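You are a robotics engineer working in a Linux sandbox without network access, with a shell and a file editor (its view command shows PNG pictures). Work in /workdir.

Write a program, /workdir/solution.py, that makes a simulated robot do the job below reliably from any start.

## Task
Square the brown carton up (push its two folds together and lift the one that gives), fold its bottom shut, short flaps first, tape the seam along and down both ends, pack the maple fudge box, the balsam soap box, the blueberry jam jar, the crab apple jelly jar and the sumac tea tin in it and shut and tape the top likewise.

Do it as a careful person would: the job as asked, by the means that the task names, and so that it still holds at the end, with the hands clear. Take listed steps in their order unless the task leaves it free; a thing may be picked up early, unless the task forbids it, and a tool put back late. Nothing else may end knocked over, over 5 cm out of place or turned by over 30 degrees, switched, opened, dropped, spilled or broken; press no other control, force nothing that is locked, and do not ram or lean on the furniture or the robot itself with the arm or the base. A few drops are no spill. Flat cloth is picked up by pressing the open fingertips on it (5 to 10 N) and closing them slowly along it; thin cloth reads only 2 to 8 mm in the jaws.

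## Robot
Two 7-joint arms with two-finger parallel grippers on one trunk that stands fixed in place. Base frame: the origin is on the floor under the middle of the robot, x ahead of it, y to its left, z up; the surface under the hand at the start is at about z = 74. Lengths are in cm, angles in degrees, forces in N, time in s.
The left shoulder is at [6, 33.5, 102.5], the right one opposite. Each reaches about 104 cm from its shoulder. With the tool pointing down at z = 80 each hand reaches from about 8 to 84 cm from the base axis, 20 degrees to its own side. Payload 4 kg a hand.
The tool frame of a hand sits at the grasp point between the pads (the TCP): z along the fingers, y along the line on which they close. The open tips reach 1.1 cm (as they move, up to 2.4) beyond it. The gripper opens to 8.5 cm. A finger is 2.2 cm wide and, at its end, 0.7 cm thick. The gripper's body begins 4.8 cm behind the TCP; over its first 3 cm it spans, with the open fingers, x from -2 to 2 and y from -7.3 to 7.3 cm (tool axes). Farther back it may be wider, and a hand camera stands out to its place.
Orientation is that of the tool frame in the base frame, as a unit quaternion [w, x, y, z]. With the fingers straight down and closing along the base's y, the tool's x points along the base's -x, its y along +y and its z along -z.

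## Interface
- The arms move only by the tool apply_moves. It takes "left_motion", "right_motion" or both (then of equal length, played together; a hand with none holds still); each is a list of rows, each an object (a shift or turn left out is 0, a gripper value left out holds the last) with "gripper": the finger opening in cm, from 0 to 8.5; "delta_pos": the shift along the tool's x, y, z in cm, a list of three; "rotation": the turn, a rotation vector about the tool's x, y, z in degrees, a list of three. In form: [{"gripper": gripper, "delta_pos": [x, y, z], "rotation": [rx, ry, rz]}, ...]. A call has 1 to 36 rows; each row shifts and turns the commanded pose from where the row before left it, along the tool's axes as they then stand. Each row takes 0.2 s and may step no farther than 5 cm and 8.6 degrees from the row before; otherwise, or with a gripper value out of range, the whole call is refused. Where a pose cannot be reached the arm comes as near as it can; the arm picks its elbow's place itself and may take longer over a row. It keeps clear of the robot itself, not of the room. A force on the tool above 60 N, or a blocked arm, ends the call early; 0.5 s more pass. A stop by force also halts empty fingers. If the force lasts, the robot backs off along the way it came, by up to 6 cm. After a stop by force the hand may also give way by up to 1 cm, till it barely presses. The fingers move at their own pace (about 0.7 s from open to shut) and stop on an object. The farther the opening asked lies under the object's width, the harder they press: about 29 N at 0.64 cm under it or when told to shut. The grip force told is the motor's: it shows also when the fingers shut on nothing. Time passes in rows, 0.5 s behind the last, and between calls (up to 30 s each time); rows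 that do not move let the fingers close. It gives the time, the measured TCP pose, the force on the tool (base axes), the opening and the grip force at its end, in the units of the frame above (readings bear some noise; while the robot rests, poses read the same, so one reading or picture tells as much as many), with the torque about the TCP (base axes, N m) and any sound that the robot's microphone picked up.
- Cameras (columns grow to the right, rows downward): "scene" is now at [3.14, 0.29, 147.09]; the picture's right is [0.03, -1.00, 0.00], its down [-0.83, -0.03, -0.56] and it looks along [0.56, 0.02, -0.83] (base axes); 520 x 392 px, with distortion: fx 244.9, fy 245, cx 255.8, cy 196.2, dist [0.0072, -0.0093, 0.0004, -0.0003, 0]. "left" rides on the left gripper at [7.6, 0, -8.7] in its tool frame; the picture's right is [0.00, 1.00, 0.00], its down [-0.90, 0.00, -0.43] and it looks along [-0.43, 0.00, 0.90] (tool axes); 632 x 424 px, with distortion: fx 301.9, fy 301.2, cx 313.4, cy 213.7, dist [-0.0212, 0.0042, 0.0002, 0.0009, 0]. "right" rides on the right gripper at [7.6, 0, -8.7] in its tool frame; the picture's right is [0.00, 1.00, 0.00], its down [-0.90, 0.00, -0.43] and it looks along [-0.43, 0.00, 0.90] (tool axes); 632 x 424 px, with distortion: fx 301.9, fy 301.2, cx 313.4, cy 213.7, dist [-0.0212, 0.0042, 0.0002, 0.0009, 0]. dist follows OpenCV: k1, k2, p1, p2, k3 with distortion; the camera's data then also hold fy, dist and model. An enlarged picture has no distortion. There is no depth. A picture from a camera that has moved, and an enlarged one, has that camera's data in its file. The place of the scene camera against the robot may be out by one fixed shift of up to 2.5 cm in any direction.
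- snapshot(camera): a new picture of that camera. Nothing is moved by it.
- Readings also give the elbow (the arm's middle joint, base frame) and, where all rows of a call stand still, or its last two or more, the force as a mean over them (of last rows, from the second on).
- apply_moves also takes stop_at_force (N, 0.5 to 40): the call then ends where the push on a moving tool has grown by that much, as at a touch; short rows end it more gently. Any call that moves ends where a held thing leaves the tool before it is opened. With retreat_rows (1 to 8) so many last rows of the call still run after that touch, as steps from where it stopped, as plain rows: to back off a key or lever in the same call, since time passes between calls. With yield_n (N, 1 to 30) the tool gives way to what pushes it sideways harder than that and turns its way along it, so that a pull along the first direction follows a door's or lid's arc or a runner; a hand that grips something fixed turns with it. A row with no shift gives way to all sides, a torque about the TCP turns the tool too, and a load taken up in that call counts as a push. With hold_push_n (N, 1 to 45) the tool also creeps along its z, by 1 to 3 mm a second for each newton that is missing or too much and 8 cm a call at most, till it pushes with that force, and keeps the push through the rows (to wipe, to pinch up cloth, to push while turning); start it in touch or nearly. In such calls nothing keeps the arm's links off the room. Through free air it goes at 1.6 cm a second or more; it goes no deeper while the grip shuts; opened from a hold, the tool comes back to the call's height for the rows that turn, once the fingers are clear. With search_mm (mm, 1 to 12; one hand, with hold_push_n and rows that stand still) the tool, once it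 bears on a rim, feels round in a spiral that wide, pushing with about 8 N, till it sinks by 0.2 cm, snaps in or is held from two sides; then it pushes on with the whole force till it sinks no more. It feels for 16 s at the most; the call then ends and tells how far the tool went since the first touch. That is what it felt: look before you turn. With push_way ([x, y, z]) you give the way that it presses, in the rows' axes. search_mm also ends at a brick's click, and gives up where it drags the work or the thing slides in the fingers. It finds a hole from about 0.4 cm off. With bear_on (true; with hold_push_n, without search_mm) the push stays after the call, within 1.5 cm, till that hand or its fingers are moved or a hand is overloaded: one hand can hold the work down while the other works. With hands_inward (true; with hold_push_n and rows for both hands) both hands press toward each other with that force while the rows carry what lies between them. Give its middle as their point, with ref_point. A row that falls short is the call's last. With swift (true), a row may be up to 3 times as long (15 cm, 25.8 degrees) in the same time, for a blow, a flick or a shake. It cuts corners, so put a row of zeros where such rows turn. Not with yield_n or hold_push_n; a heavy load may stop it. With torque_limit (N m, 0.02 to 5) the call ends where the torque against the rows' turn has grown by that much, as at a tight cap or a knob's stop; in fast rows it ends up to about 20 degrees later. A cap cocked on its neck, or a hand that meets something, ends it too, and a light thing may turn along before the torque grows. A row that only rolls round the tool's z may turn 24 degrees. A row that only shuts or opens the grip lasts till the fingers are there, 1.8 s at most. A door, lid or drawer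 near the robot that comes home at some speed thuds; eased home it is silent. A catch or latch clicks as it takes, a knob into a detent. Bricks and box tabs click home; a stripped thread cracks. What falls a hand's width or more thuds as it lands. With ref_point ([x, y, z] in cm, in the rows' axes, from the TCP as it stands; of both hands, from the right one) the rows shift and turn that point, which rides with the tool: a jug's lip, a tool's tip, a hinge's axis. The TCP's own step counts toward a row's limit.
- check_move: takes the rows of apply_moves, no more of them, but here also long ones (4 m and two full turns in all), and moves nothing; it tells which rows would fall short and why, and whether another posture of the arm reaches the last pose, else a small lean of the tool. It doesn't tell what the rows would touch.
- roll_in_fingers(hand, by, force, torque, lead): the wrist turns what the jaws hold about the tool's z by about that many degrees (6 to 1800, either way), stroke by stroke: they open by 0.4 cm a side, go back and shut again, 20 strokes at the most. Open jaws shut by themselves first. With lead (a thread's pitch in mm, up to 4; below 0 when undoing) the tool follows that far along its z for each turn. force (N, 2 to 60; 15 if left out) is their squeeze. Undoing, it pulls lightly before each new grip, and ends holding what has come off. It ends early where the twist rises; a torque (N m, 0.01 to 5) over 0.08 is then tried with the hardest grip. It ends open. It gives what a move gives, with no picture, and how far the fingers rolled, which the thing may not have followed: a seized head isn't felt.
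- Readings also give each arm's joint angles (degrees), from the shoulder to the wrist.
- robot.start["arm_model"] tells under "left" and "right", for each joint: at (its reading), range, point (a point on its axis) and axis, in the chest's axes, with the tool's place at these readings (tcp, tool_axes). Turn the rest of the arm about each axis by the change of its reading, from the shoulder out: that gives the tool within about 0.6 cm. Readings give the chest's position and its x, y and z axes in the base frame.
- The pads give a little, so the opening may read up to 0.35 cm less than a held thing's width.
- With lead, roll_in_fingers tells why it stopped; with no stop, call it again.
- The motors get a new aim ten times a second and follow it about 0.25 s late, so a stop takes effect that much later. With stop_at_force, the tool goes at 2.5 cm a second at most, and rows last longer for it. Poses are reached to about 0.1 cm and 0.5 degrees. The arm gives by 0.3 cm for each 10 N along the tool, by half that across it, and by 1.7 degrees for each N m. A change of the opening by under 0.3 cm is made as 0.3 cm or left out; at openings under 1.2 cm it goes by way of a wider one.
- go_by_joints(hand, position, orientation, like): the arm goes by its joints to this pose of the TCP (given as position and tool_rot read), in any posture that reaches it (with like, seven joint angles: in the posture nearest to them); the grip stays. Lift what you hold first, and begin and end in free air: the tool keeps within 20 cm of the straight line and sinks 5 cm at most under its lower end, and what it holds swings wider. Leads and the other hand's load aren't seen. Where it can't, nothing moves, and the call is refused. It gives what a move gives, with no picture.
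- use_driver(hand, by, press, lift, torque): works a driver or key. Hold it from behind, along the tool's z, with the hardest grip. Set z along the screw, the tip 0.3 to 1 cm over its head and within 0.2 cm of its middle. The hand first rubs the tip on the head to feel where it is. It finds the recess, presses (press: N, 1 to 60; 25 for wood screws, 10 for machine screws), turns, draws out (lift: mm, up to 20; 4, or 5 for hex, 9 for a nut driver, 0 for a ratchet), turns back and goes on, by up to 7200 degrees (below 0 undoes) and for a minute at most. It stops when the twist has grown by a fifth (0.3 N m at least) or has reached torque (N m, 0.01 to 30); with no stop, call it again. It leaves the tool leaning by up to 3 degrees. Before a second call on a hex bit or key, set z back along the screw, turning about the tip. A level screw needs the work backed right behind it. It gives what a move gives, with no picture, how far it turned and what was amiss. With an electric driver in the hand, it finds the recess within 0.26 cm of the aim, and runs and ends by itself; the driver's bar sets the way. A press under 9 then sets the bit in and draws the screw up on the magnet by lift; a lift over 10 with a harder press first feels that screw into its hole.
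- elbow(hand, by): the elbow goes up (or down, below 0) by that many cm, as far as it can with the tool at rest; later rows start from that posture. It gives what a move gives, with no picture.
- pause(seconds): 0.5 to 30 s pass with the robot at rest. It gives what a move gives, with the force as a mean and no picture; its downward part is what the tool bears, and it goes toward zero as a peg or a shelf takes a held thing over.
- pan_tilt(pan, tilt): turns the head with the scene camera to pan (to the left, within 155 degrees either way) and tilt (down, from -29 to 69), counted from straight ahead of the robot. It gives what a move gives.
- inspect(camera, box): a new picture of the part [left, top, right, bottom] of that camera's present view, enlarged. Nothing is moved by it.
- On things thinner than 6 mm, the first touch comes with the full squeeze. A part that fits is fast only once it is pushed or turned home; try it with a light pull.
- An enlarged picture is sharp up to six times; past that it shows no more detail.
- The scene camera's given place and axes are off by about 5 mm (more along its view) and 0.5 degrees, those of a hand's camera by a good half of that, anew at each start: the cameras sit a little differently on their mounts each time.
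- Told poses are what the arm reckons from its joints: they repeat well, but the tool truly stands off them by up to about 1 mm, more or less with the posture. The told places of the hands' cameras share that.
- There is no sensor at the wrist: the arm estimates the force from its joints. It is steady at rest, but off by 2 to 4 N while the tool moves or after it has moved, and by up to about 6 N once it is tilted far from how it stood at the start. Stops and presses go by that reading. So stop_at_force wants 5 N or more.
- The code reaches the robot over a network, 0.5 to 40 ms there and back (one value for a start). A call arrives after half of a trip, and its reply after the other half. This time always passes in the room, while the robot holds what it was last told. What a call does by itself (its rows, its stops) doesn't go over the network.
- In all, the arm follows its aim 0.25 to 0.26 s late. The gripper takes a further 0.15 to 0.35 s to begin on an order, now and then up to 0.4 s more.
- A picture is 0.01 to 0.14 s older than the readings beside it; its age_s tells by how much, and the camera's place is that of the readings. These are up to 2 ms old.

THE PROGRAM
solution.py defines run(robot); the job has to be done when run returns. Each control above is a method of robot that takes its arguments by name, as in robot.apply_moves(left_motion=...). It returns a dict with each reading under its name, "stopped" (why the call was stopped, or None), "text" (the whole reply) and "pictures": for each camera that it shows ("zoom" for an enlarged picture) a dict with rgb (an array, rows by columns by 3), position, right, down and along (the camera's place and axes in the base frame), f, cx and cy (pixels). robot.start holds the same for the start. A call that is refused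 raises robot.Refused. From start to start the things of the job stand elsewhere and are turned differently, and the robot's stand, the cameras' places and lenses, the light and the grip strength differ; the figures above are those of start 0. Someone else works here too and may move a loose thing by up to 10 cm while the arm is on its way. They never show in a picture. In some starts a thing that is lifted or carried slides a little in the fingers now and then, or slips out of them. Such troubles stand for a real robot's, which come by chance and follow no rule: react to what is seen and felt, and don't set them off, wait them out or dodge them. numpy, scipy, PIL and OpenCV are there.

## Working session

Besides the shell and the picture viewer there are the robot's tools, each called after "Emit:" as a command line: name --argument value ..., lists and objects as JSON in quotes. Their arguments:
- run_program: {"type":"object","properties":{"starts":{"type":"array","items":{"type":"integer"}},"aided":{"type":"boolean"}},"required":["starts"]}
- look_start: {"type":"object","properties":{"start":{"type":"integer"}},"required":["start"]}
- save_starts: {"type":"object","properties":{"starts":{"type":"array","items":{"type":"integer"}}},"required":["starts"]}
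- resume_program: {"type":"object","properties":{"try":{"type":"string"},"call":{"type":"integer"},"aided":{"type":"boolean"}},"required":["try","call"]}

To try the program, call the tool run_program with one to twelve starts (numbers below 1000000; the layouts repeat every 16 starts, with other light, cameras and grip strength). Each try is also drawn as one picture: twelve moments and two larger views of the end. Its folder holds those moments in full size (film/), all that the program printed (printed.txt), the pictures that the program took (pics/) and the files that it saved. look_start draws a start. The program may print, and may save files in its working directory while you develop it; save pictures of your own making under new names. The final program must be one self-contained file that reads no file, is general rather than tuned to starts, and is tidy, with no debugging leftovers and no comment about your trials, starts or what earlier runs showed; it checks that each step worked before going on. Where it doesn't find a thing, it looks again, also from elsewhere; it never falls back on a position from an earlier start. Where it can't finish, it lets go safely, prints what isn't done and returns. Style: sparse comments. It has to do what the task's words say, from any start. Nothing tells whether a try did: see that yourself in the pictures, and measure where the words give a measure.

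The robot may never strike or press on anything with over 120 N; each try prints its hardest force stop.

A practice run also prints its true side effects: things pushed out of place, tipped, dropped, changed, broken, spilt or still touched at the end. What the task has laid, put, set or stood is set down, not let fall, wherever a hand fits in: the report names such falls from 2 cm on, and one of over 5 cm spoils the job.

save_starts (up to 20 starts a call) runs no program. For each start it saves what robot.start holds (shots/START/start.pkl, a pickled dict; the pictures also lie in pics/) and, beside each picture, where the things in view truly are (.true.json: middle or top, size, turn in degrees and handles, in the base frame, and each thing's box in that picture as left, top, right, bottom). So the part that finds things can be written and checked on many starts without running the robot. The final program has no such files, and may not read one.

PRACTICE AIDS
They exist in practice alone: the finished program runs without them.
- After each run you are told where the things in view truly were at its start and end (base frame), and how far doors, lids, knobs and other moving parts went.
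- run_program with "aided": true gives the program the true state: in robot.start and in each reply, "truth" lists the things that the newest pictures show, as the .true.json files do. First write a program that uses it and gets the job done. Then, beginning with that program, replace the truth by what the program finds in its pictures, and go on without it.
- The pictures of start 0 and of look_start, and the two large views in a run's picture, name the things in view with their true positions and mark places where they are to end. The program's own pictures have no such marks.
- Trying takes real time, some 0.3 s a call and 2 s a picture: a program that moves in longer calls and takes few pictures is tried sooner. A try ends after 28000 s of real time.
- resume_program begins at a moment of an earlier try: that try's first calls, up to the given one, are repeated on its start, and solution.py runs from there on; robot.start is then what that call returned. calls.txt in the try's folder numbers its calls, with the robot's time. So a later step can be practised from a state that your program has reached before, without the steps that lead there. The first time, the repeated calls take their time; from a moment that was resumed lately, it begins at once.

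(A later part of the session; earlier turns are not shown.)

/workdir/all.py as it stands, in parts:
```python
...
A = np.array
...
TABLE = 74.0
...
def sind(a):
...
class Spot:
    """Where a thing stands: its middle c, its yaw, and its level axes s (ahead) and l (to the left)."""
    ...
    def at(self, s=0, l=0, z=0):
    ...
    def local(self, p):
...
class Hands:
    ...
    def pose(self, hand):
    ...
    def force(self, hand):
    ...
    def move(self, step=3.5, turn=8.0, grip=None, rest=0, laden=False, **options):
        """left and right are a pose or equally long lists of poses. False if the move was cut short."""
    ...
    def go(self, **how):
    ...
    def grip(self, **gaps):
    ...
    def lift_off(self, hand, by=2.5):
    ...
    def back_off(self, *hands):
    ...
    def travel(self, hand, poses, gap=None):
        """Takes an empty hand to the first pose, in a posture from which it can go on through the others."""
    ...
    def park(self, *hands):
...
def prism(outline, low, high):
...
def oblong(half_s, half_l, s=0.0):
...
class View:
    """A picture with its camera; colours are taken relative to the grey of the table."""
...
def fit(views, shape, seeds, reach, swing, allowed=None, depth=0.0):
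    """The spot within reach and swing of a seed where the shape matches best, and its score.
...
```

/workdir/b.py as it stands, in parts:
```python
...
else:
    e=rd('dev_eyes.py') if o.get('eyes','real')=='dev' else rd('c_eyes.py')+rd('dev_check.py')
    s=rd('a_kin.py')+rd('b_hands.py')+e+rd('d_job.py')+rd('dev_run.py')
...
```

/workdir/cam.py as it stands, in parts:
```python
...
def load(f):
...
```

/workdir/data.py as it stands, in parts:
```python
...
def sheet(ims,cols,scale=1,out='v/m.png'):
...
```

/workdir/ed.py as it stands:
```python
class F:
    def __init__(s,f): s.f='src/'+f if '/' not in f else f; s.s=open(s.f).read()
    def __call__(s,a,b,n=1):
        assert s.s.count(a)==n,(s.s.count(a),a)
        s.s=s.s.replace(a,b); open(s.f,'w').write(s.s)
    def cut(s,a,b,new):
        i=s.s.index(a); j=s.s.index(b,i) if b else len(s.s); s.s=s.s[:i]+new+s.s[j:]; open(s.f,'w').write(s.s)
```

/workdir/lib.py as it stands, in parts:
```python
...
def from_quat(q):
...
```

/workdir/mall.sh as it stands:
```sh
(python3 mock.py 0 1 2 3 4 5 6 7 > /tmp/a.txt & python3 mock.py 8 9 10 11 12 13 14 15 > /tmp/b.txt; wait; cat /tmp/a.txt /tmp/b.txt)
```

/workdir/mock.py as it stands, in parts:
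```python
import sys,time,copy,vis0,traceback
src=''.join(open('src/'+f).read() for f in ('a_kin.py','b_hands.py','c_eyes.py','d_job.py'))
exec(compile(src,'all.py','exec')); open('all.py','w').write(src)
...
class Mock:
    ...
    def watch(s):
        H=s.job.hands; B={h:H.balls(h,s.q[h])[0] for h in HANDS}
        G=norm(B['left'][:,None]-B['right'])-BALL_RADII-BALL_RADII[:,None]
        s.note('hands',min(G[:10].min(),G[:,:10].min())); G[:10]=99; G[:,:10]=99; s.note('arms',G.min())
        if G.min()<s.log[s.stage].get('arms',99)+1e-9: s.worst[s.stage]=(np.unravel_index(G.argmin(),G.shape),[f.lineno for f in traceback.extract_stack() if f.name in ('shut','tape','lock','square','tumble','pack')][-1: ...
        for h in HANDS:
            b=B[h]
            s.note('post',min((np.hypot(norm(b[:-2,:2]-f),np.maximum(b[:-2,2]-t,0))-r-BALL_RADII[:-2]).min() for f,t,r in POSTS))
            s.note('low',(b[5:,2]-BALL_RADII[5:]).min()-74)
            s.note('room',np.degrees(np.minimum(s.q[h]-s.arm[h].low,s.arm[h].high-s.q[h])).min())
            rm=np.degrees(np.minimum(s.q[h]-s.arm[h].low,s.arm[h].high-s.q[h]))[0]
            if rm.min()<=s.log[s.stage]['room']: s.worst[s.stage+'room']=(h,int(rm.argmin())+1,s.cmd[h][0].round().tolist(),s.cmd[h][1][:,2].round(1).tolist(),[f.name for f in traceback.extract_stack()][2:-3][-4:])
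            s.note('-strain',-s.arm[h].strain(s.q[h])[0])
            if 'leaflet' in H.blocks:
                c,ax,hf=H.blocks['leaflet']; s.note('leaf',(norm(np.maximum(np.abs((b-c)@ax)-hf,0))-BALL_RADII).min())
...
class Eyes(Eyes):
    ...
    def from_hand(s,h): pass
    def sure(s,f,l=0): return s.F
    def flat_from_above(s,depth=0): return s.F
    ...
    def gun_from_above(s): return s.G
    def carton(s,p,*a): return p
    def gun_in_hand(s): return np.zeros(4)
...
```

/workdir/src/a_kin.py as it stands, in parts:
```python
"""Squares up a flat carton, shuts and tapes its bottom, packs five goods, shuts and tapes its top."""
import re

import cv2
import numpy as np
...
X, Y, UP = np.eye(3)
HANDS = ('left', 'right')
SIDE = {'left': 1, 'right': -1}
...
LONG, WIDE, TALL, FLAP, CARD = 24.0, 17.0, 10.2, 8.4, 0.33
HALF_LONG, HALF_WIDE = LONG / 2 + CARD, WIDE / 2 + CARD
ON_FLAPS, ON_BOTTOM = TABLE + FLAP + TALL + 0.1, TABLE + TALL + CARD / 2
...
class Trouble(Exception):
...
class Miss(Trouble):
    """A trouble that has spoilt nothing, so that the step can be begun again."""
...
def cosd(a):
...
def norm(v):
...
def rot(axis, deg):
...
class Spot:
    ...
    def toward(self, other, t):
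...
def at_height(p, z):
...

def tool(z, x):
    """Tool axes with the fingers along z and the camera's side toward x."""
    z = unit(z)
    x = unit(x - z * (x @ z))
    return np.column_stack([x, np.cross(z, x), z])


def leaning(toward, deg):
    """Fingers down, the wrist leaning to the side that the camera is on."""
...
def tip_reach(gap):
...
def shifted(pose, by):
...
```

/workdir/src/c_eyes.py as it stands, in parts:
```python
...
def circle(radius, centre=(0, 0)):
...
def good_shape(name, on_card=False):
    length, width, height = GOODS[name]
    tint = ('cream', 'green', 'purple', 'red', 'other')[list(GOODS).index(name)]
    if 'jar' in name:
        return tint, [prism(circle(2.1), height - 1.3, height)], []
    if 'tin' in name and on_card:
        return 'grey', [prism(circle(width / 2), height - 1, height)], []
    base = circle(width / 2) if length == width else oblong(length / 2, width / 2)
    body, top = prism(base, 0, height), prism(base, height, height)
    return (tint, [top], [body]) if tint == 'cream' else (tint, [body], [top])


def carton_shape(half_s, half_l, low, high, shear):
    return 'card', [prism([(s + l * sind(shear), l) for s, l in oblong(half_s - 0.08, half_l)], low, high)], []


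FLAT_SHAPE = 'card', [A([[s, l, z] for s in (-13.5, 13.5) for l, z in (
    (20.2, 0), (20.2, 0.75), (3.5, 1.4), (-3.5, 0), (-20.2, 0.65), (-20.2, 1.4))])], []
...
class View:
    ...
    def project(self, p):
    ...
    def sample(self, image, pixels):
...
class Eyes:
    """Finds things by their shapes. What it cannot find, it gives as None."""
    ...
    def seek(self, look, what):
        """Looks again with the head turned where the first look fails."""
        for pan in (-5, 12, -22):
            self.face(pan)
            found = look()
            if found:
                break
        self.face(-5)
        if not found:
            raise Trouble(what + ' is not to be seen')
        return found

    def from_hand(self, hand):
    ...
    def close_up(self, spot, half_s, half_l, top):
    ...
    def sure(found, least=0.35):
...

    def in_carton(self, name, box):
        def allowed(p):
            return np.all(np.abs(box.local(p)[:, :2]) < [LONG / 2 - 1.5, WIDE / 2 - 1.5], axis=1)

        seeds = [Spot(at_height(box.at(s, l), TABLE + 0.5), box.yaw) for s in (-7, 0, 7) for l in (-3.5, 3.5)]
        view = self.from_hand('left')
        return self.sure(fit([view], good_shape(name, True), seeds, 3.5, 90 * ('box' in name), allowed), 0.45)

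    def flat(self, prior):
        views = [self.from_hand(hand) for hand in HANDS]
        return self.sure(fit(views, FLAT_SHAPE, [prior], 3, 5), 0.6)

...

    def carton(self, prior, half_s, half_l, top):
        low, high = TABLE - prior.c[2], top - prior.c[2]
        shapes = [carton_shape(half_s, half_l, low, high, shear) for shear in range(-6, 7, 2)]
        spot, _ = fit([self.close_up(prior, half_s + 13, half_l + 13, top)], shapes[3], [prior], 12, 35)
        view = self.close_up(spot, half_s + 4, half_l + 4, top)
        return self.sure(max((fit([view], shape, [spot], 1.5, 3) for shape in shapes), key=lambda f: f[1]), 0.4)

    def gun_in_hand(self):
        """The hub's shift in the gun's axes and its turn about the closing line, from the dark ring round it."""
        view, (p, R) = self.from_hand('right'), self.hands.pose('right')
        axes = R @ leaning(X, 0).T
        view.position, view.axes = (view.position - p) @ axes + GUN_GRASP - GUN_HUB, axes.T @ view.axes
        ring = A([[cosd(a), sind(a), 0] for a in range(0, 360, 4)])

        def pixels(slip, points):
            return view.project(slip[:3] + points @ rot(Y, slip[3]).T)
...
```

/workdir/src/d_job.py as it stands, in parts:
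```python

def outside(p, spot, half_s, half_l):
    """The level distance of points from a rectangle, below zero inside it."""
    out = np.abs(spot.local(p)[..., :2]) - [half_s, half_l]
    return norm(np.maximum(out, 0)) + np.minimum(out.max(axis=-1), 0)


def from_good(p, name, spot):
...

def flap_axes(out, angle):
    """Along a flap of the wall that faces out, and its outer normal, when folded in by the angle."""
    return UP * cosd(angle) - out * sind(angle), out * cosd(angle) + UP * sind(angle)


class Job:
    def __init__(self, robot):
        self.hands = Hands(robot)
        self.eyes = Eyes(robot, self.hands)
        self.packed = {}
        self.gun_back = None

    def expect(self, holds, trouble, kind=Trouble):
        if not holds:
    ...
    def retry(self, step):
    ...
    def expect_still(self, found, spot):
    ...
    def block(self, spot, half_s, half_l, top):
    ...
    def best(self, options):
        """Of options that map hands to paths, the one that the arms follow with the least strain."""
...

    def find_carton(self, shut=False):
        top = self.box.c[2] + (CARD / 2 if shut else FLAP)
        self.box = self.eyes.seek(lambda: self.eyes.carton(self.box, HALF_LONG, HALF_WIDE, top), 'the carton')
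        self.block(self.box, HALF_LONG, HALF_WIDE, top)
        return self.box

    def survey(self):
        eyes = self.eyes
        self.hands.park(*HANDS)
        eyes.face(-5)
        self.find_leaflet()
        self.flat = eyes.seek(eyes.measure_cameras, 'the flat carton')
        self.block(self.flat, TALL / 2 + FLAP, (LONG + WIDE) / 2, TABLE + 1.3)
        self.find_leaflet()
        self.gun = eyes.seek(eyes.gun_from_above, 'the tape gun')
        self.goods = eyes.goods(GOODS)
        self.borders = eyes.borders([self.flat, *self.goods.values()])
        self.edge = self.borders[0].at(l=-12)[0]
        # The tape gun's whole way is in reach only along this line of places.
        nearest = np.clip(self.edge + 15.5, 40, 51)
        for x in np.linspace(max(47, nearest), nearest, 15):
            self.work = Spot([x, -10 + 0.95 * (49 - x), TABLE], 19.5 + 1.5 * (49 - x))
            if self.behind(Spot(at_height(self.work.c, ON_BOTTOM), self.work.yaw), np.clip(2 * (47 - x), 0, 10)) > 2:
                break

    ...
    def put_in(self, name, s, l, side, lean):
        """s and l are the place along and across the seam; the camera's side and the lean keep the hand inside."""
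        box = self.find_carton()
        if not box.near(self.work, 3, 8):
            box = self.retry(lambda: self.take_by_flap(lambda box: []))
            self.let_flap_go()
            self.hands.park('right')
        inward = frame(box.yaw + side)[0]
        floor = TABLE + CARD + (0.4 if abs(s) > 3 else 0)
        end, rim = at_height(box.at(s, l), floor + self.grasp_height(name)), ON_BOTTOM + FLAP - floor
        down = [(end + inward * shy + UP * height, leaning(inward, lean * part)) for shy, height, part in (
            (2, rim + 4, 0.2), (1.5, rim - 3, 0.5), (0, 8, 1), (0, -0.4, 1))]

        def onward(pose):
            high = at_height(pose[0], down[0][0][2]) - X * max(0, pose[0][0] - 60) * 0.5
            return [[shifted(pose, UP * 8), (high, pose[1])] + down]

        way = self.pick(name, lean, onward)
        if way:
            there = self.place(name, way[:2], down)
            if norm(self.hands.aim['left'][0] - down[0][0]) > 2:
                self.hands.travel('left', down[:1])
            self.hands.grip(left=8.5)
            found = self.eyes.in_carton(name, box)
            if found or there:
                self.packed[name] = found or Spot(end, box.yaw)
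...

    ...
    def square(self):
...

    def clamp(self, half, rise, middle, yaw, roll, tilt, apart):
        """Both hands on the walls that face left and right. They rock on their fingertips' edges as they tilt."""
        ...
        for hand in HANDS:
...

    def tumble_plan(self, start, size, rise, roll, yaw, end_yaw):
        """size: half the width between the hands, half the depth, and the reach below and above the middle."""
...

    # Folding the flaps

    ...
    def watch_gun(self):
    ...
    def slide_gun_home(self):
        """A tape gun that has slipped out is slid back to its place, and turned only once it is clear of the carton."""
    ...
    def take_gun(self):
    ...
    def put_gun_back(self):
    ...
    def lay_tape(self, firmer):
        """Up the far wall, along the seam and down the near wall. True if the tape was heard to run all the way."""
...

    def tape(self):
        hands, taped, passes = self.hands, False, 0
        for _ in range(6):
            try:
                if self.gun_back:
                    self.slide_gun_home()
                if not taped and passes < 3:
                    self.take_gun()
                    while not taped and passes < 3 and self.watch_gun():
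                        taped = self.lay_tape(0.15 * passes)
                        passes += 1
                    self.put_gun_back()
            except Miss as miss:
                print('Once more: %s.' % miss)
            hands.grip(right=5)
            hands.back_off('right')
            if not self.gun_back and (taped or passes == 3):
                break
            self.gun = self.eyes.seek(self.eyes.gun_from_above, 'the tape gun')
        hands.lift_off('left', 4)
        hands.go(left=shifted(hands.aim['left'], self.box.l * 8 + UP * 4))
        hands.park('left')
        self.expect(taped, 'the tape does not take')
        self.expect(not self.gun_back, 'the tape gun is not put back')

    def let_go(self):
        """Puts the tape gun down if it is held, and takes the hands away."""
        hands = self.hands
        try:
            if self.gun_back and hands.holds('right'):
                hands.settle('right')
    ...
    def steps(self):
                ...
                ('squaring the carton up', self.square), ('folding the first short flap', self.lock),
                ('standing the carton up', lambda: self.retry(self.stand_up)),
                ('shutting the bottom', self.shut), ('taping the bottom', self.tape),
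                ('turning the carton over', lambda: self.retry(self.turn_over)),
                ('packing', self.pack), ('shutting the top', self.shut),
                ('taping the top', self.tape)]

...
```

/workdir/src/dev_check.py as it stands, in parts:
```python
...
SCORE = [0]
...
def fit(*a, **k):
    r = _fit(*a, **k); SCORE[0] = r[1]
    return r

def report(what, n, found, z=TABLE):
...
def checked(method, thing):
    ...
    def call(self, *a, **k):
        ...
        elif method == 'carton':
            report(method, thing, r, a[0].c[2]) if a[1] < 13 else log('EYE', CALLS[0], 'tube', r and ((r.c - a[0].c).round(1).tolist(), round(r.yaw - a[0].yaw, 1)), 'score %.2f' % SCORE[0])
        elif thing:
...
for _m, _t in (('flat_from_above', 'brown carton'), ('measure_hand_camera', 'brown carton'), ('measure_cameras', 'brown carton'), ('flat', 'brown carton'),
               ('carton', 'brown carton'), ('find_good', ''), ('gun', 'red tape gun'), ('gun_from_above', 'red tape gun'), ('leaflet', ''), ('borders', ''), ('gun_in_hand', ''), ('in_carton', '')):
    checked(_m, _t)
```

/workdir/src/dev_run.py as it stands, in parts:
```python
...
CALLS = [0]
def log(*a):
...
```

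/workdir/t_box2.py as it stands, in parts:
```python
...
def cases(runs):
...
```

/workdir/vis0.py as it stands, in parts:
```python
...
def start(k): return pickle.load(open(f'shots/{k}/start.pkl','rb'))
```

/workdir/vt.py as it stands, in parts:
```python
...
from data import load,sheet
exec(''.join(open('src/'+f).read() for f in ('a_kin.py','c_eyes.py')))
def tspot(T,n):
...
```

View /workdir/v/m.png

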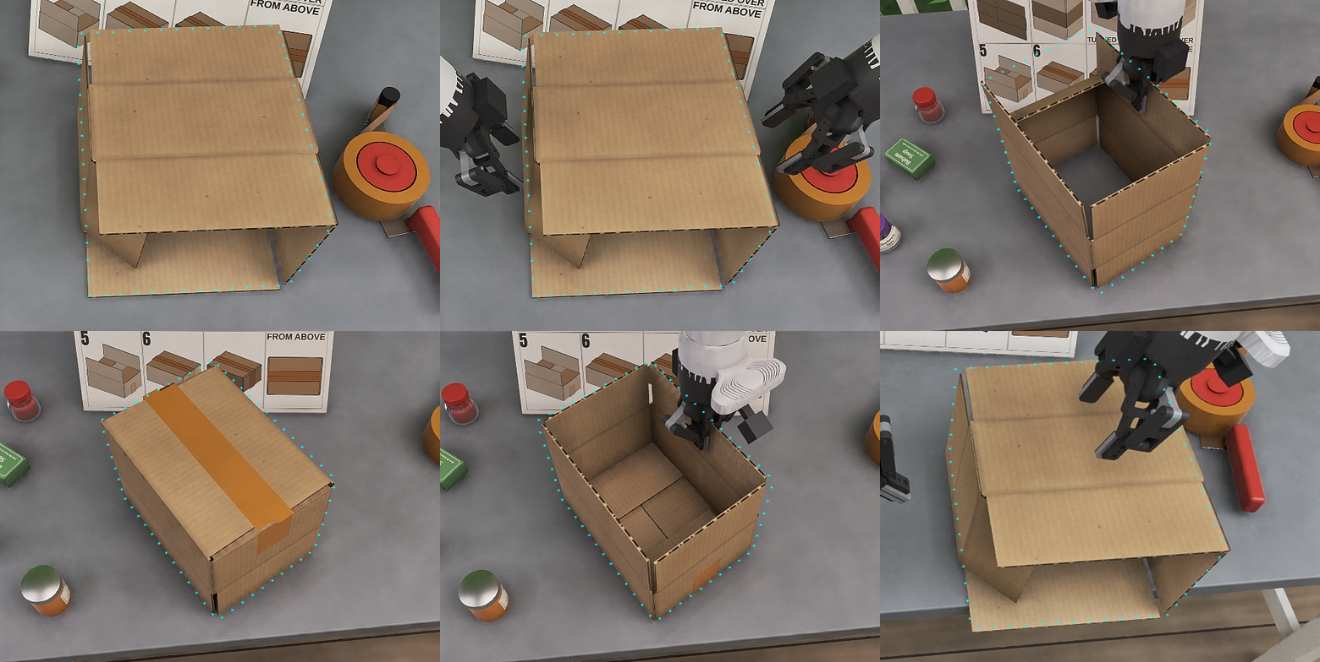

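```bash
cd /workdir && cat > t_box3.py <<'E'
from t_box2 import *
import sys
C=[]; seen=set()
for c in cases(['055_start41','055_start60','055_start53','055_start50','049_start64','049_start57','049_start65']):
    key=(c[0],c[2],round(c[6].yaw/3))
    if key in seen: continue
    seen.add(key); C.append(c)
print(len(C),{str(c[5]['T']['brown carton'].get('size')) for c in C})
def shape(size,t,shear,lean,shrink):
    hs,hl,top=size; low,high=TABLE-t.c[2],top-t.c[2]
    P=prism(oblong(hs-0.08-shrink,hl-shrink),low,high)
    P[:,0]+=P[:,1]*sind(shear); P[:,1]+=P[:,2]*sind(lean)
    return 'card',[P],[]
def run(name,shears,depth,shrink):
    out={}
    for r,call,step,va,v,d,t,size in C:
        seed=Spot(t.at(0.5,-0.4),t.yaw+1)
        S=[shape(size,t,0,a,shrink) for a in (-2,-4,-6)] if step==4 else [shape(size,t,a,0,shrink) for a in shears]
        fs=[fit([v],s,[seed],1.5,3,depth=depth) for s in S]; k=int(np.argmax([f[1] for f in fs])); f,sc=fs[k]
        ray=f.c-v.position; c=f.c+ray*(t.c[2]-f.c[2])/ray[2]
        e=t.local(c); out.setdefault('tube' if step==4 else 'box',[]).append([e[0],e[1],f.yaw-t.yaw,sc,f.c[2]-t.c[2],k])
        if len(sys.argv)>2: print(r[-2:],call,step,np.round(out['tube' if step==4 else 'box'][-1],2))
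    for k,o in out.items():
        o=A(o); print(name,k,'rms',np.sqrt((o[:,:3]**2).mean(0)).round(2),'max',np.abs(o[:,:3]).max(0).round(2),'score min %.2f mean %.2f'%(o[:,3].min(),o[:,3].mean()),'dz %.2f'%o[:,4].mean())
if sys.argv[1]=='a':
    run('now',range(-6,7,2),0,0); run('shr.15',range(-6,7,2),0,0.15)
if sys.argv[1]=='b':
    run('depth',range(-6,7,2),1.5,0); run('depth+shr',range(-6,7,2),1.5,0.15)
E
export OMP_NUM_THREADS=1; (python3 t_box3.py a > /tmp/a.txt & python3 t_box3.py b > /tmp/b.txt; wait; cat /tmp/a.txt /tmp/b.txt)
```

```text
47 {'[24.0, 10.1, 0.4]'}
now tube rms [0.23 0.19 0.99] max [0.45 0.46 1.53] score min 0.40 mean 0.47 dz 0.00
now box rms [0.16 0.18 0.87] max [0.41 0.55 2.4 ] score min 0.45 mean 0.63 dz 0.00
shr.15 tube rms [0.3  0.18 0.51] max [0.41 0.41 0.97] score min 0.40 mean 0.48 dz 0.00
shr.15 box rms [0.15 0.18 0.63] max [0.5  0.75 1.46] score min 0.53 mean 0.69 dz 0.00
47 {'[24.0, 10.1, 0.4]'}
depth tube rms [0.18 0.16 0.91] max [0.32 0.4  1.3 ] score min 0.41 mean 0.51 dz -0.03
depth box rms [0.16 0.17 0.56] max [0.45 0.52 1.2 ] score min 0.55 mean 0.73 dz -0.60
depth+shr tube rms [0.2  0.17 0.73] max [0.34 0.43 1.22] score min 0.44 mean 0.53 dz 0.56
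depth+shr box rms [0.16 0.17 0.54] max [0.51 0.51 1.15] score min 0.57 mean 0.73 dz 0.06
```

```bash
cd /workdir && python3 - <<'E'
from vt import *
import pickle
ims=[]
for run in ('055_start41','055_start50','055_start53','055_start60'):
    D=[d for d in load(run) if d['kind']=='in_carton'][-1]
    v=View(D['pic']); ims+= [D['pic']['rgb'][60:360,150:480], v.tints['grey'][60:360,150:480]]
sheet(ims,4,1)
E
```

```text
(no output)
```

View /workdir/v/m.png

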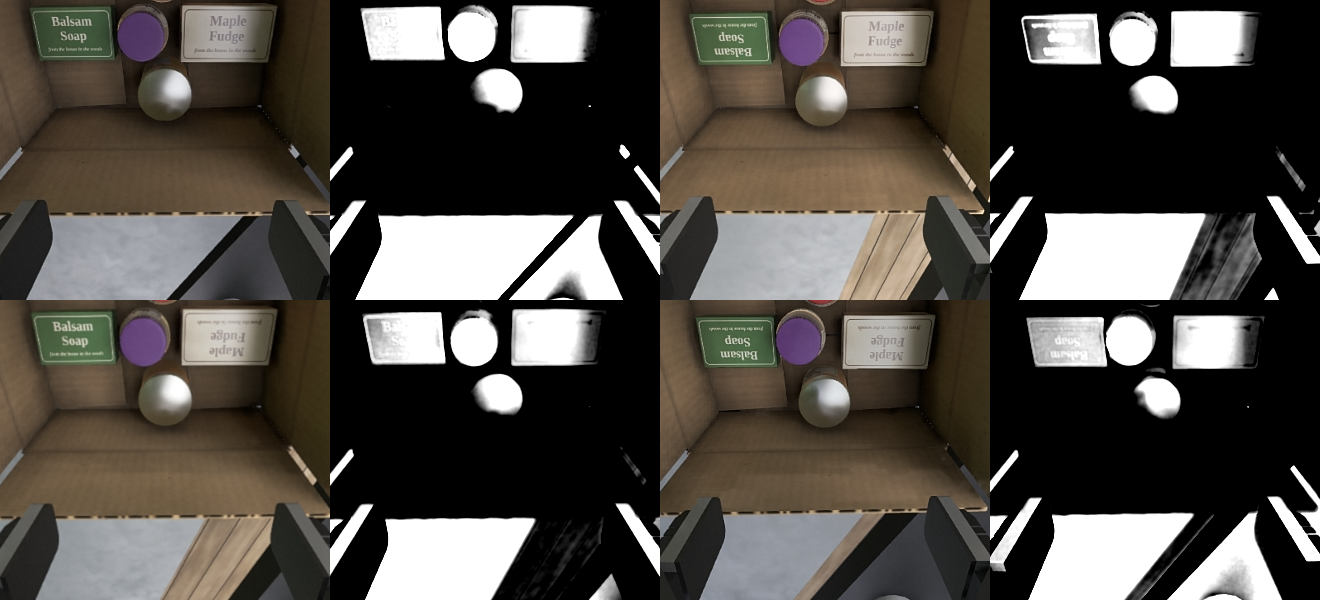

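```bash
cd /workdir && python3 - <<'E'
from ed import F
a=F('a_kin.py')
a("import re\n","import re\nfrom collections import namedtuple\n")
e=F('c_eyes.py')
e.cut("def carton_shape","FLAT_SHAPE =",'''def carton_shape(half_s, half_l, low, high, shear, lying):
    """Folded card springs back, so the carton is never quite square."""
    skew = np.outer(UP, Y) if lying else np.outer(Y, X)
    corners = prism(oblong(half_s - 0.23, half_l - 0.15), low, high)
    return 'card', [corners + corners @ skew * sind(shear)], []


''')
e.cut("    def carton(self","    def gun_in_hand",'''    def carton(self, prior, half_s, half_l, top, lying=False):
        """The best match near the prior, and its score."""
        shapes = [carton_shape(half_s, half_l, TABLE - prior.c[2], top - prior.c[2], shear, lying)
                  for shear in range(-6, 7, 2)]
        spot, _ = fit([self.close_up(prior, half_s + 13, half_l + 13, top)], shapes[3], [prior], 12, 35)
        view = self.close_up(spot, half_s + 4, half_l + 4, top)
        spot, score = max((fit([view], shape, [spot], 1.5, 3, depth=1.5) for shape in shapes), key=lambda f: f[1])
        ray = spot.c - view.position
        return Spot(spot.c + ray * (prior.c[2] - spot.c[2]) / ray[2], spot.yaw), score

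    def taped(self, box):
        """The head sees the seam and the near wall, the right hand the far wall."""
        def shows(view, line):
            tones = view.sample(view.tone, view.project(A([line + box.l * l for l in (-4.2, -1, 1, 4.2)])))
            steps = np.diff(tones, axis=0)[::2]
            return np.mean(norm(steps - 0.8 * steps.mean(axis=-1, keepdims=True)).min(axis=0) > 0.08) > 0.8

        far, near = (A([box.at(end * HALF_LONG, 0, -down) for down in np.linspace(1, 4.5, 12)]) for end in (1, -1))
        seam = A([box.at(s, 0, CARD / 2) for s in range(-11, 12)])
        peek = box.at(HALF_LONG + 3, 0, 3.5), leaning(box.s, 0)
        view = self.close_up(box, HALF_LONG + 2, HALF_WIDE + 2, box.c[2])
        self.hands.travel('right', [shifted(peek, UP * 5), peek], gap=8.5)
        self.hands.go(right=peek)
        whole = shows(self.from_hand('right'), far) and shows(view, seam) and shows(view, near)
        self.hands.back_off('right')
        return whole

''')
e("        return 'grey', [prism(circle(width / 2), height - 1, height)], []","        return 'grey', [prism(circle(2.2), height, height)], []")
e.cut("    def in_carton","    def flat(self",'''    def in_carton(self, name, box, others):
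        def allowed(p):
            gaps = [from_good(p, other, spot) - 1.5 for other, spot in others.items()]
            return np.min(gaps + [-1.5 - outside(p, box, LONG / 2, WIDE / 2)], axis=0) > 0

        seeds = [Spot(at_height(box.at(s, l), TABLE + 0.5), box.yaw) for s in (-7, 0, 7) for l in (-3.5, 3.5)]
        view = self.from_hand('left')
        return self.sure(fit([view], good_shape(name, True), seeds, 3.5, 90 * ('box' in name), allowed))

''')
e("            raise Trouble(what + ' is not to be seen')","            raise Miss(what + ' is not to be seen')")
d=F('d_job.py')
i=d.s.index("def outside("); j=d.s.index("def flap_axes")
geo=d.s[i:j]; d(geo,"")
a("def tool(z, x):",geo+"def tool(z, x):")
d("class Job:",'''class Body(namedtuple('Body', 'half depth below above rise upright')):
    """The carton between the hands: half its width and depth, its reach below and above the middle of its walls,
    the hands' height over that middle, and the roll at which it stands upright."""

    def corners(self, roll):
        return A([[s, 0, z] for s in (-self.depth, self.depth) for z in (-self.below, self.above)]) @ rot(Y, roll).T


class Job:''')
d('''        self.box = self.eyes.seek(lambda: self.eyes.carton(self.box, HALF_LONG, HALF_WIDE, top), 'the carton')
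''','''        eyes = self.eyes
        self.box = eyes.seek(lambda: eyes.sure(eyes.carton(self.box, HALF_LONG, HALF_WIDE, top), 0.42), 'the carton')
''')
d("    def find_carton(self, shut=False):\n        top = self.box.c[2] + (CARD / 2 if shut else FLAP)\n        eyes = self.eyes\n","    def find_carton(self):\n        eyes, top = self.eyes, self.box.c[2] + FLAP\n")
d("self.eyes.in_carton(name, box)","self.eyes.in_carton(name, box, self.packed)")
d.cut("    def tumble_plan","    # Folding the flaps",'''    def roll_plan(self, body, start, done, roll, yaw, end_yaw, cost):
        """Stages are the carton's spot and roll, the hands' tilt, the lift and the hands' distance from the walls."""
        def tilt(angle):
            return np.interp(abs(angle), [0, 60, 120, 180], [30, 0, 0, -30])

        middle, end = Spot([self.work.c[0], -11, TABLE], yaw), Spot(self.work.c, end_yaw)
        first, squeeze = 2 * tilt(done), -0.7
        stages = [(start, done, first, lift, apart) for lift, apart in ((10, 4), (0, 2.5), (0, squeeze))]
        stages += [(start.toward(middle, t), done, first * (1 - t / 2), 1.5, squeeze) for t in np.linspace(0, 1, 6)]
        stages += [(middle, a, tilt(a), 1.5, squeeze) for a in np.linspace(done, roll, abs(roll - done) // 10 + 1)[1:]]
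        stages += [(middle.toward(end, t), roll, tilt(roll), 1.5, squeeze) for t in (0.33, 0.67, 1)]
        stages += [(end, roll, tilt(roll), lift, apart) for lift, apart in ((-0.05, squeeze), (0, 2), (4, 6))]
        poses = [self.clamp(body, *stage) for stage in stages]
        return {'stages': stages, 'cost': cost, **{h: [pose[h] for pose in poses] for h in HANDS}}

    def find_resting(self, body, spot, rolls):
        """The carton's spot and which of the rolls it rests at, or None."""
        found = []
        for roll in rolls:
            s, _, z = body.corners(roll).T
            outline = np.ptp(s) / 2, body.half, TABLE + np.ptp(z)
            prior = Spot(at_height(spot.at(s.mean()), TABLE - z.min()), spot.yaw)
            hull, score = self.eyes.carton(prior, *outline, lying=(roll - body.upright) % 180 != 0)
            found.append((score, roll, hull, Spot(hull.at(-s.mean()), hull.yaw), outline))
        score, roll, hull, spot, outline = max(found, key=lambda f: f[0])
        if score < 0.38:
            return None
        self.block(hull, *outline)
        return spot, roll

    def roll_over(self, body, spot, ends):
        """Where the carton slips out on the way, the hands take it again as it has come to rest."""
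        hands, rolls = self.hands, [0]

        def attempt():
            nonlocal spot, rolls
            spot, done = self.eyes.seek(lambda: self.find_resting(body, spot, rolls), 'the carton')
            if abs(done) == ends[0][0]:
                return
            plan = self.best([self.roll_plan(body, spot, done, *end) for end in ends if done * end[0] >= 0])

            def part(a, b):
                return {h: plan[h][a:b] for h in HANDS}

            for hand in HANDS:
                hands.travel(hand, plan[hand], gap=6)
            self.expect(hands.move(**part(1, 2), step=2.5, stop_at_force=14), 'a hand came down on the carton', Miss)
            found = self.find_resting(body, spot, [done])
            self.expect_still(found and found[0], spot)
            free = {h: hands.force(h) for h in HANDS}
            hands.go(**part(2, 3), step=0.6, rest=1)
            pressing = min(SIDE[h] * (hands.force(h) - free[h]) @ spot.l for h in HANDS)
            self.expect(pressing > 4, 'the hands missed the carton', Miss)
            whole = (hands.move(**part(3, -3), step=2, turn=5, laden=True)
                     and hands.move(**part(-3, -2), step=0.5, rest=1, laden=True))
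            reached = -1 if whole else np.argmin([steps(hands.aim['left'], pose, 0.5, 2) for pose in plan['left']])
            spot, roll = plan['stages'][reached][:2]
            rolls = [rest for rest in range(-180, 181, 90) if abs(rest - roll) < 62]
            for apart, lift, step in ((2.7, 0, 0.6), (4, 4, 3.5)):
                hands.go(**{h: shifted(hands.aim[h], spot.l * SIDE[h] * apart + UP * lift) for h in HANDS},
                         step=step, grip={h: 6 for h in HANDS})
            self.block(spot, 14, body.half, TABLE + np.ptp(body.corners(roll)[:, 2]))
            self.expect(whole, 'the carton slipped from the hands', Miss)

        self.retry(attempt)
        return spot

    def stand_up(self):
        body = Body(HALF_LONG, TALL / 2 + FLAP, HALF_WIDE, HALF_WIDE, 1.5, 90)
        spot = self.roll_over(body, self.tube, [(90, yaw, yaw, 0) for yaw in (0, -10)])
        self.box = Spot(at_height(spot.c, ON_FLAPS), spot.yaw + 90)

    def turn_over(self):
        body = Body(HALF_WIDE, HALF_LONG, TALL / 2 + FLAP + 0.1, TALL / 2 + CARD / 2, -2, 0)
        yaws = (self.work.yaw, 0), (self.work.yaw - 7, 0.5), (5, 2)
        spot = self.roll_over(body, self.box, [(roll, 5, *yaw) for roll in (180, -180) for yaw in yaws])
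        self.box = Spot(at_height(spot.c, ON_BOTTOM), spot.yaw)
        self.hands.park(*HANDS)

''')
d.cut("    def clamp(self","    def roll_plan",'''    def clamp(self, body, spot, roll, tilt, lift, apart):
        """Both hands on the walls that face left and right. They rock on their fingertips' edges as they tilt."""
        middle = at_height(spot.c, TABLE + lift - body.corners(roll)[:, 2].min())
        axes, poses = rot(UP, spot.yaw) @ rot(Y, roll), {}
        for hand in HANDS:
            n = Y * SIDE[hand]
            R = tool(-n * cosd(tilt) - UP * sind(tilt), n * sind(tilt) - UP * cosd(tilt))
            face = n * (body.half + apart) + UP * body.rise + np.sign(tilt) * 1.1 * (UP + R[:, 0])
            poses[hand] = middle + axes @ (face - R[:, 2] * tip_reach(6)), axes @ R
        return poses

''')
d("('standing the carton up', lambda: self.retry(self.stand_up)),\n                ('shutting the bottom', self.shut), ('taping the bottom', self.tape),\n                ('turning the carton over', lambda: self.retry(self.turn_over)),\n                ('packing', self.pack), ('shutting the top', self.shut),\n                ('taping the top', self.tape)]",
"('standing the carton up', self.stand_up), ('shutting the bottom', self.shut),\n                ('taping the bottom', self.tape), ('turning the carton over', self.turn_over),\n                ('packing', self.pack), ('shutting the top', self.shut), ('taping the top', self.tape)]")
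d.cut("    def tape(self):","    def let_go",'''    def tape(self):
        hands, heard, seen, passes = self.hands, False, False, 0
        for _ in range(7):
            try:
                if self.gun_back:
                    self.slide_gun_home()
                if not heard and passes < 3:
                    self.take_gun()
                    while not heard and passes < 3 and self.watch_gun():
                        heard = self.lay_tape(0.15 * passes)
                        passes += 1
                    self.put_gun_back()
            except Miss as miss:
                print('Once more: %s.' % miss)
            hands.grip(right=5)
            hands.back_off('right')
            if not self.gun_back and (heard or passes == 3):
                seen = self.eyes.taped(self.box)
                if seen or passes == 3:
                    break
                print('Once more: the tape does not show all the way.')
                heard = False
            self.gun = self.eyes.seek(self.eyes.gun_from_above, 'the tape gun')
        hands.lift_off('left', 4)
        hands.go(left=shifted(hands.aim['left'], self.box.l * 8 + UP * 4))
        hands.park('left')
        self.expect(heard or seen, 'the tape does not take')
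        self.expect(not self.gun_back, 'the tape gun is not put back')

''')
E
cat > t_tape.py <<'E'
from vt import *
import pickle,glob
def val(view,line,box):
    tones = view.sample(view.tone, view.project(A([line + box.l * l for l in (-4.2, -1, 1, 4.2,7)])))
    st = np.diff(tones, axis=0)
    m=norm(st - 0.8 * st.mean(axis=-1, keepdims=True))
    return '%.2f/%.2f'%(np.percentile(m[[0,2]].min(axis=0),20),np.percentile(m[3],80))
for run in ('055_start41','055_start50','055_start53','055_start60'):
    D=[d for d in load(run) if d['kind']=='peek']
    for k,n in ((0,7),(3,100)):
        S=pickle.load(open(f'runs/{run}/state{n}.pkl','rb')); box=Spot(*S['job']['box'][1:]); sh=S['eyes']['shift']
        far, near = (A([box.at(end * HALF_LONG, 0, -down) for down in np.linspace(1, 4.5, 12)]) for end in (1, -1))
        seam = A([box.at(s, 0, CARD / 2) for s in range(-11, 12)])
        w,x,y,z=D[k]['now']['right_tool_rot']; R=Rot.from_quat([x,y,z,w]).as_matrix()
        vh=View(D[k]['pic'],R@sh['right']); vs=View(D[k+2]['pic'],sh['scene'],S['eyes']['turn'])
        print(run,n,val(vh,far,box),val(vs,seam,box),val(vs,near,box))
E
python3 t_tape.py
```

```text
Traceback (most recent call last):
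  File "/workdir/t_tape.py", line 14, in <module>
    w,x,y,z=D[k]['now']['right_tool_rot']; R=Rot.from_quat([x,y,z,w]).as_matrix()
            ~~~~~~~~~~~^^^^^^^^^^^^^^^^^^
KeyError: 'right_tool_rot'
```

```bash
cd /workdir && sed -i "s/w,x,y,z=D\[k\]\['now'\]\['right_tool_rot'\]; R=Rot.from_quat(\[x,y,z,w\]).as_matrix()/R=leaning(box.s,0)/" t_tape.py && python3 t_tape.py
```

```text
055_start41 7 0.27/0.39 0.48/0.01 0.22/0.02
055_start41 100 0.28/0.41 0.48/0.02 0.21/0.01
055_start50 7 0.26/0.33 0.48/0.01 0.37/0.02
055_start50 100 0.31/0.34 0.48/0.01 0.25/0.02
055_start53 7 0.25/0.34 0.46/0.01 0.38/0.01
055_start53 100 0.32/0.42 0.46/0.01 0.26/0.01
055_start60 7 0.32/0.35 0.47/0.02 0.26/0.02
055_start60 100 0.39/0.34 0.48/0.02 0.24/0.01
```

```bash
cd /workdir && python3 - <<'E'
from ed import F
e=F('c_eyes.py')
e("min(axis=0) > 0.08) > 0.8","min(axis=0) > 0.1) > 0.8")
m=F('./mock.py')
m("    def carton(s,p,*a): return p","    def carton(s,p,*a,**k): return p,1\n    def taped(s,box):\n        peek = box.at(HALF_LONG + 3, 0, 3.5), leaning(box.s, 0)\n        s.hands.travel('right', [shifted(peek, UP * 5), peek], gap=8.5); s.hands.go(right=peek); s.hands.back_off('right'); return True")
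m("    def sure(s,f,l=0): return s.F","    def sure(s,f,l=0): return f[0] if f else s.F")
m("('shut','tape','lock','square','tumble','pack')","('shut','tape','lock','square','attempt','pack')")
c=F('dev_check.py')
c("            report(method, thing, r, a[0].c[2]) if a[1] < 13 else log('EYE', CALLS[0], 'tube', r and ((r.c - a[0].c).round(1).tolist(), round(r.yaw - a[0].yaw, 1)), 'score %.2f' % SCORE[0])",
"            SCORE[0] = r[1]\n            report(method, thing, r[0], a[0].c[2]) if abs(a[1] - HALF_LONG) < .1 else log('EYE', CALLS[0], 'tube %.0f' % a[1], (r[0].c - a[0].c).round(1).tolist(), round(r[0].yaw - a[0].yaw, 1), 'score %.2f' % SCORE[0])")
c("('in_carton', '')","('in_carton', ''), ('taped', '')")
E
sh mall.sh 2>&1 | grep  "ok\|room\|FAIL\|arms\|hands\|Error" | cut -c1-110
```

```text
0 ok work [48. -9.] 21 calls 289 rows 2040 swings 51 T~780 cpu 15 suma[41, 0]>[58, 16] blue[52, 8]>[58, 26] ba
1 ok work [46.  -7.2] 24 calls 292 rows 2067 swings 48 T~775 cpu 17 mapl[46, -2]>[39, 21] suma[54, -11]>[65, 1
2 ok work [48. -9.] 21 calls 257 rows 1914 swings 41 T~696 cpu 15 bals[62, 13]>[60, 19]
3 ok work [47.  -8.1] 22 calls 274 rows 1914 swings 50 T~742 cpu 15 bals[60, 12]>[64, 15] crab[47, 18]>[47, 21
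     packing {'room': 4.9} ('left', 4, [24.0, 19.0, 77.0], [0.1, 0.2, -1.0], ['put_in', 'pick', 'grip'])
4 ok work [47.  -8.1] 22 calls 294 rows 2057 swings 50 T~782 cpu 16 suma[44, 0]>[58, 17] bals[58, 2]>[69, 20] 
5 ok work [48.5 -9.5] 20 calls 259 rows 1924 swings 44 T~711 cpu 16 bals[65, -1]>[69, 20]
6 ok work [47.  -8.1] 22 calls 271 rows 1960 swings 44 T~726 cpu 16 blue[47, 15]>[38, 17] bals[58, 16]>[66, 17
7 ok work [47.  -8.1] 22 calls 273 rows 1948 swings 50 T~748 cpu 15 mapl[49, 8]>[39, 15] suma[28, 8]>[39, 26]
     packing {'room': 2.7} ('left', 6, [41.0, 2.0, 100.0], [0.2, 0.0, -1.0], ['put_in', 'place'])
8 ok work [46.5 -7.6] 23 calls 284 rows 1984 swings 51 T~766 cpu 15 suma[52, -2]>[63, 15] bals[61, 3]>[60, 26]
9 ok work [42.  -3.4] 30 calls 297 rows 2113 swings 39 T~752 cpu 16 bals[47, 13]>[54, 23] blue[26, 8]>[34, 32]
     folding the first short flap {'room': 1.9} ('left', 4, [34.0, -8.0, 80.0], [0.3, -0.8, -0.5], ['go'])
10 ok work [48. -9.] 21 calls 285 rows 2088 swings 37 T~732 cpu 16 suma[53, -4]>[58, 18] blue[40, -1]>[40, 26]
11 ok work [47.  -8.1] 22 calls 272 rows 1910 swings 53 T~751 cpu 14 crab[38, 16]>[34, 18] flat+1.7
     folding the first short flap {'room': 4.6} ('left', 4, [36.0, -7.0, 80.0], [0.3, -0.8, -0.5], ['go'])
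     packing {'room': 3.1} ('left', 4, [30.0, 29.0, 77.0], [-0.0, -0.2, -1.0], ['put_in', 'pick', 'grip'])
12 ok work [41.5 -2.9] 31 calls 272 rows 1937 swings 41 T~710 cpu 16 crab[49, 12]>[56, 19] mapl[41, 22]>[68, 2
13 ok work [47.  -8.1] 22 calls 281 rows 2049 swings 46 T~757 cpu 17 bals[47, 1]>[59, 18] suma[38, 4]>[43, 26]
14 ok work [43.5 -4.8] 28 calls 255 rows 1827 swings 49 T~709 cpu 15
     folding the first short flap {'room': 3.5} ('left', 4, [34.0, -9.0, 80.0], [0.3, -0.8, -0.5], ['go'])
     packing {'room': 2.2} ('left', 4, [28.0, 32.0, 77.0], [0.0, 0.4, -0.9], ['put_in', 'pick', 'grip'])
15 ok work [47.  -8.1] 22 calls 258 rows 1898 swings 48 T~721 cpu 14 flat+0.6
```

```bash
cd /workdir
grep -c "def roll_over\|def taped" src/d_job.py src/c_eyes.py; ./b.py eyes=real && python3 -c "import ast;ast.parse(open('solution.py').read())" && wc -l solution.py
```

```text
src/d_job.py:1
src/c_eyes.py:1
1861 solution.py
```

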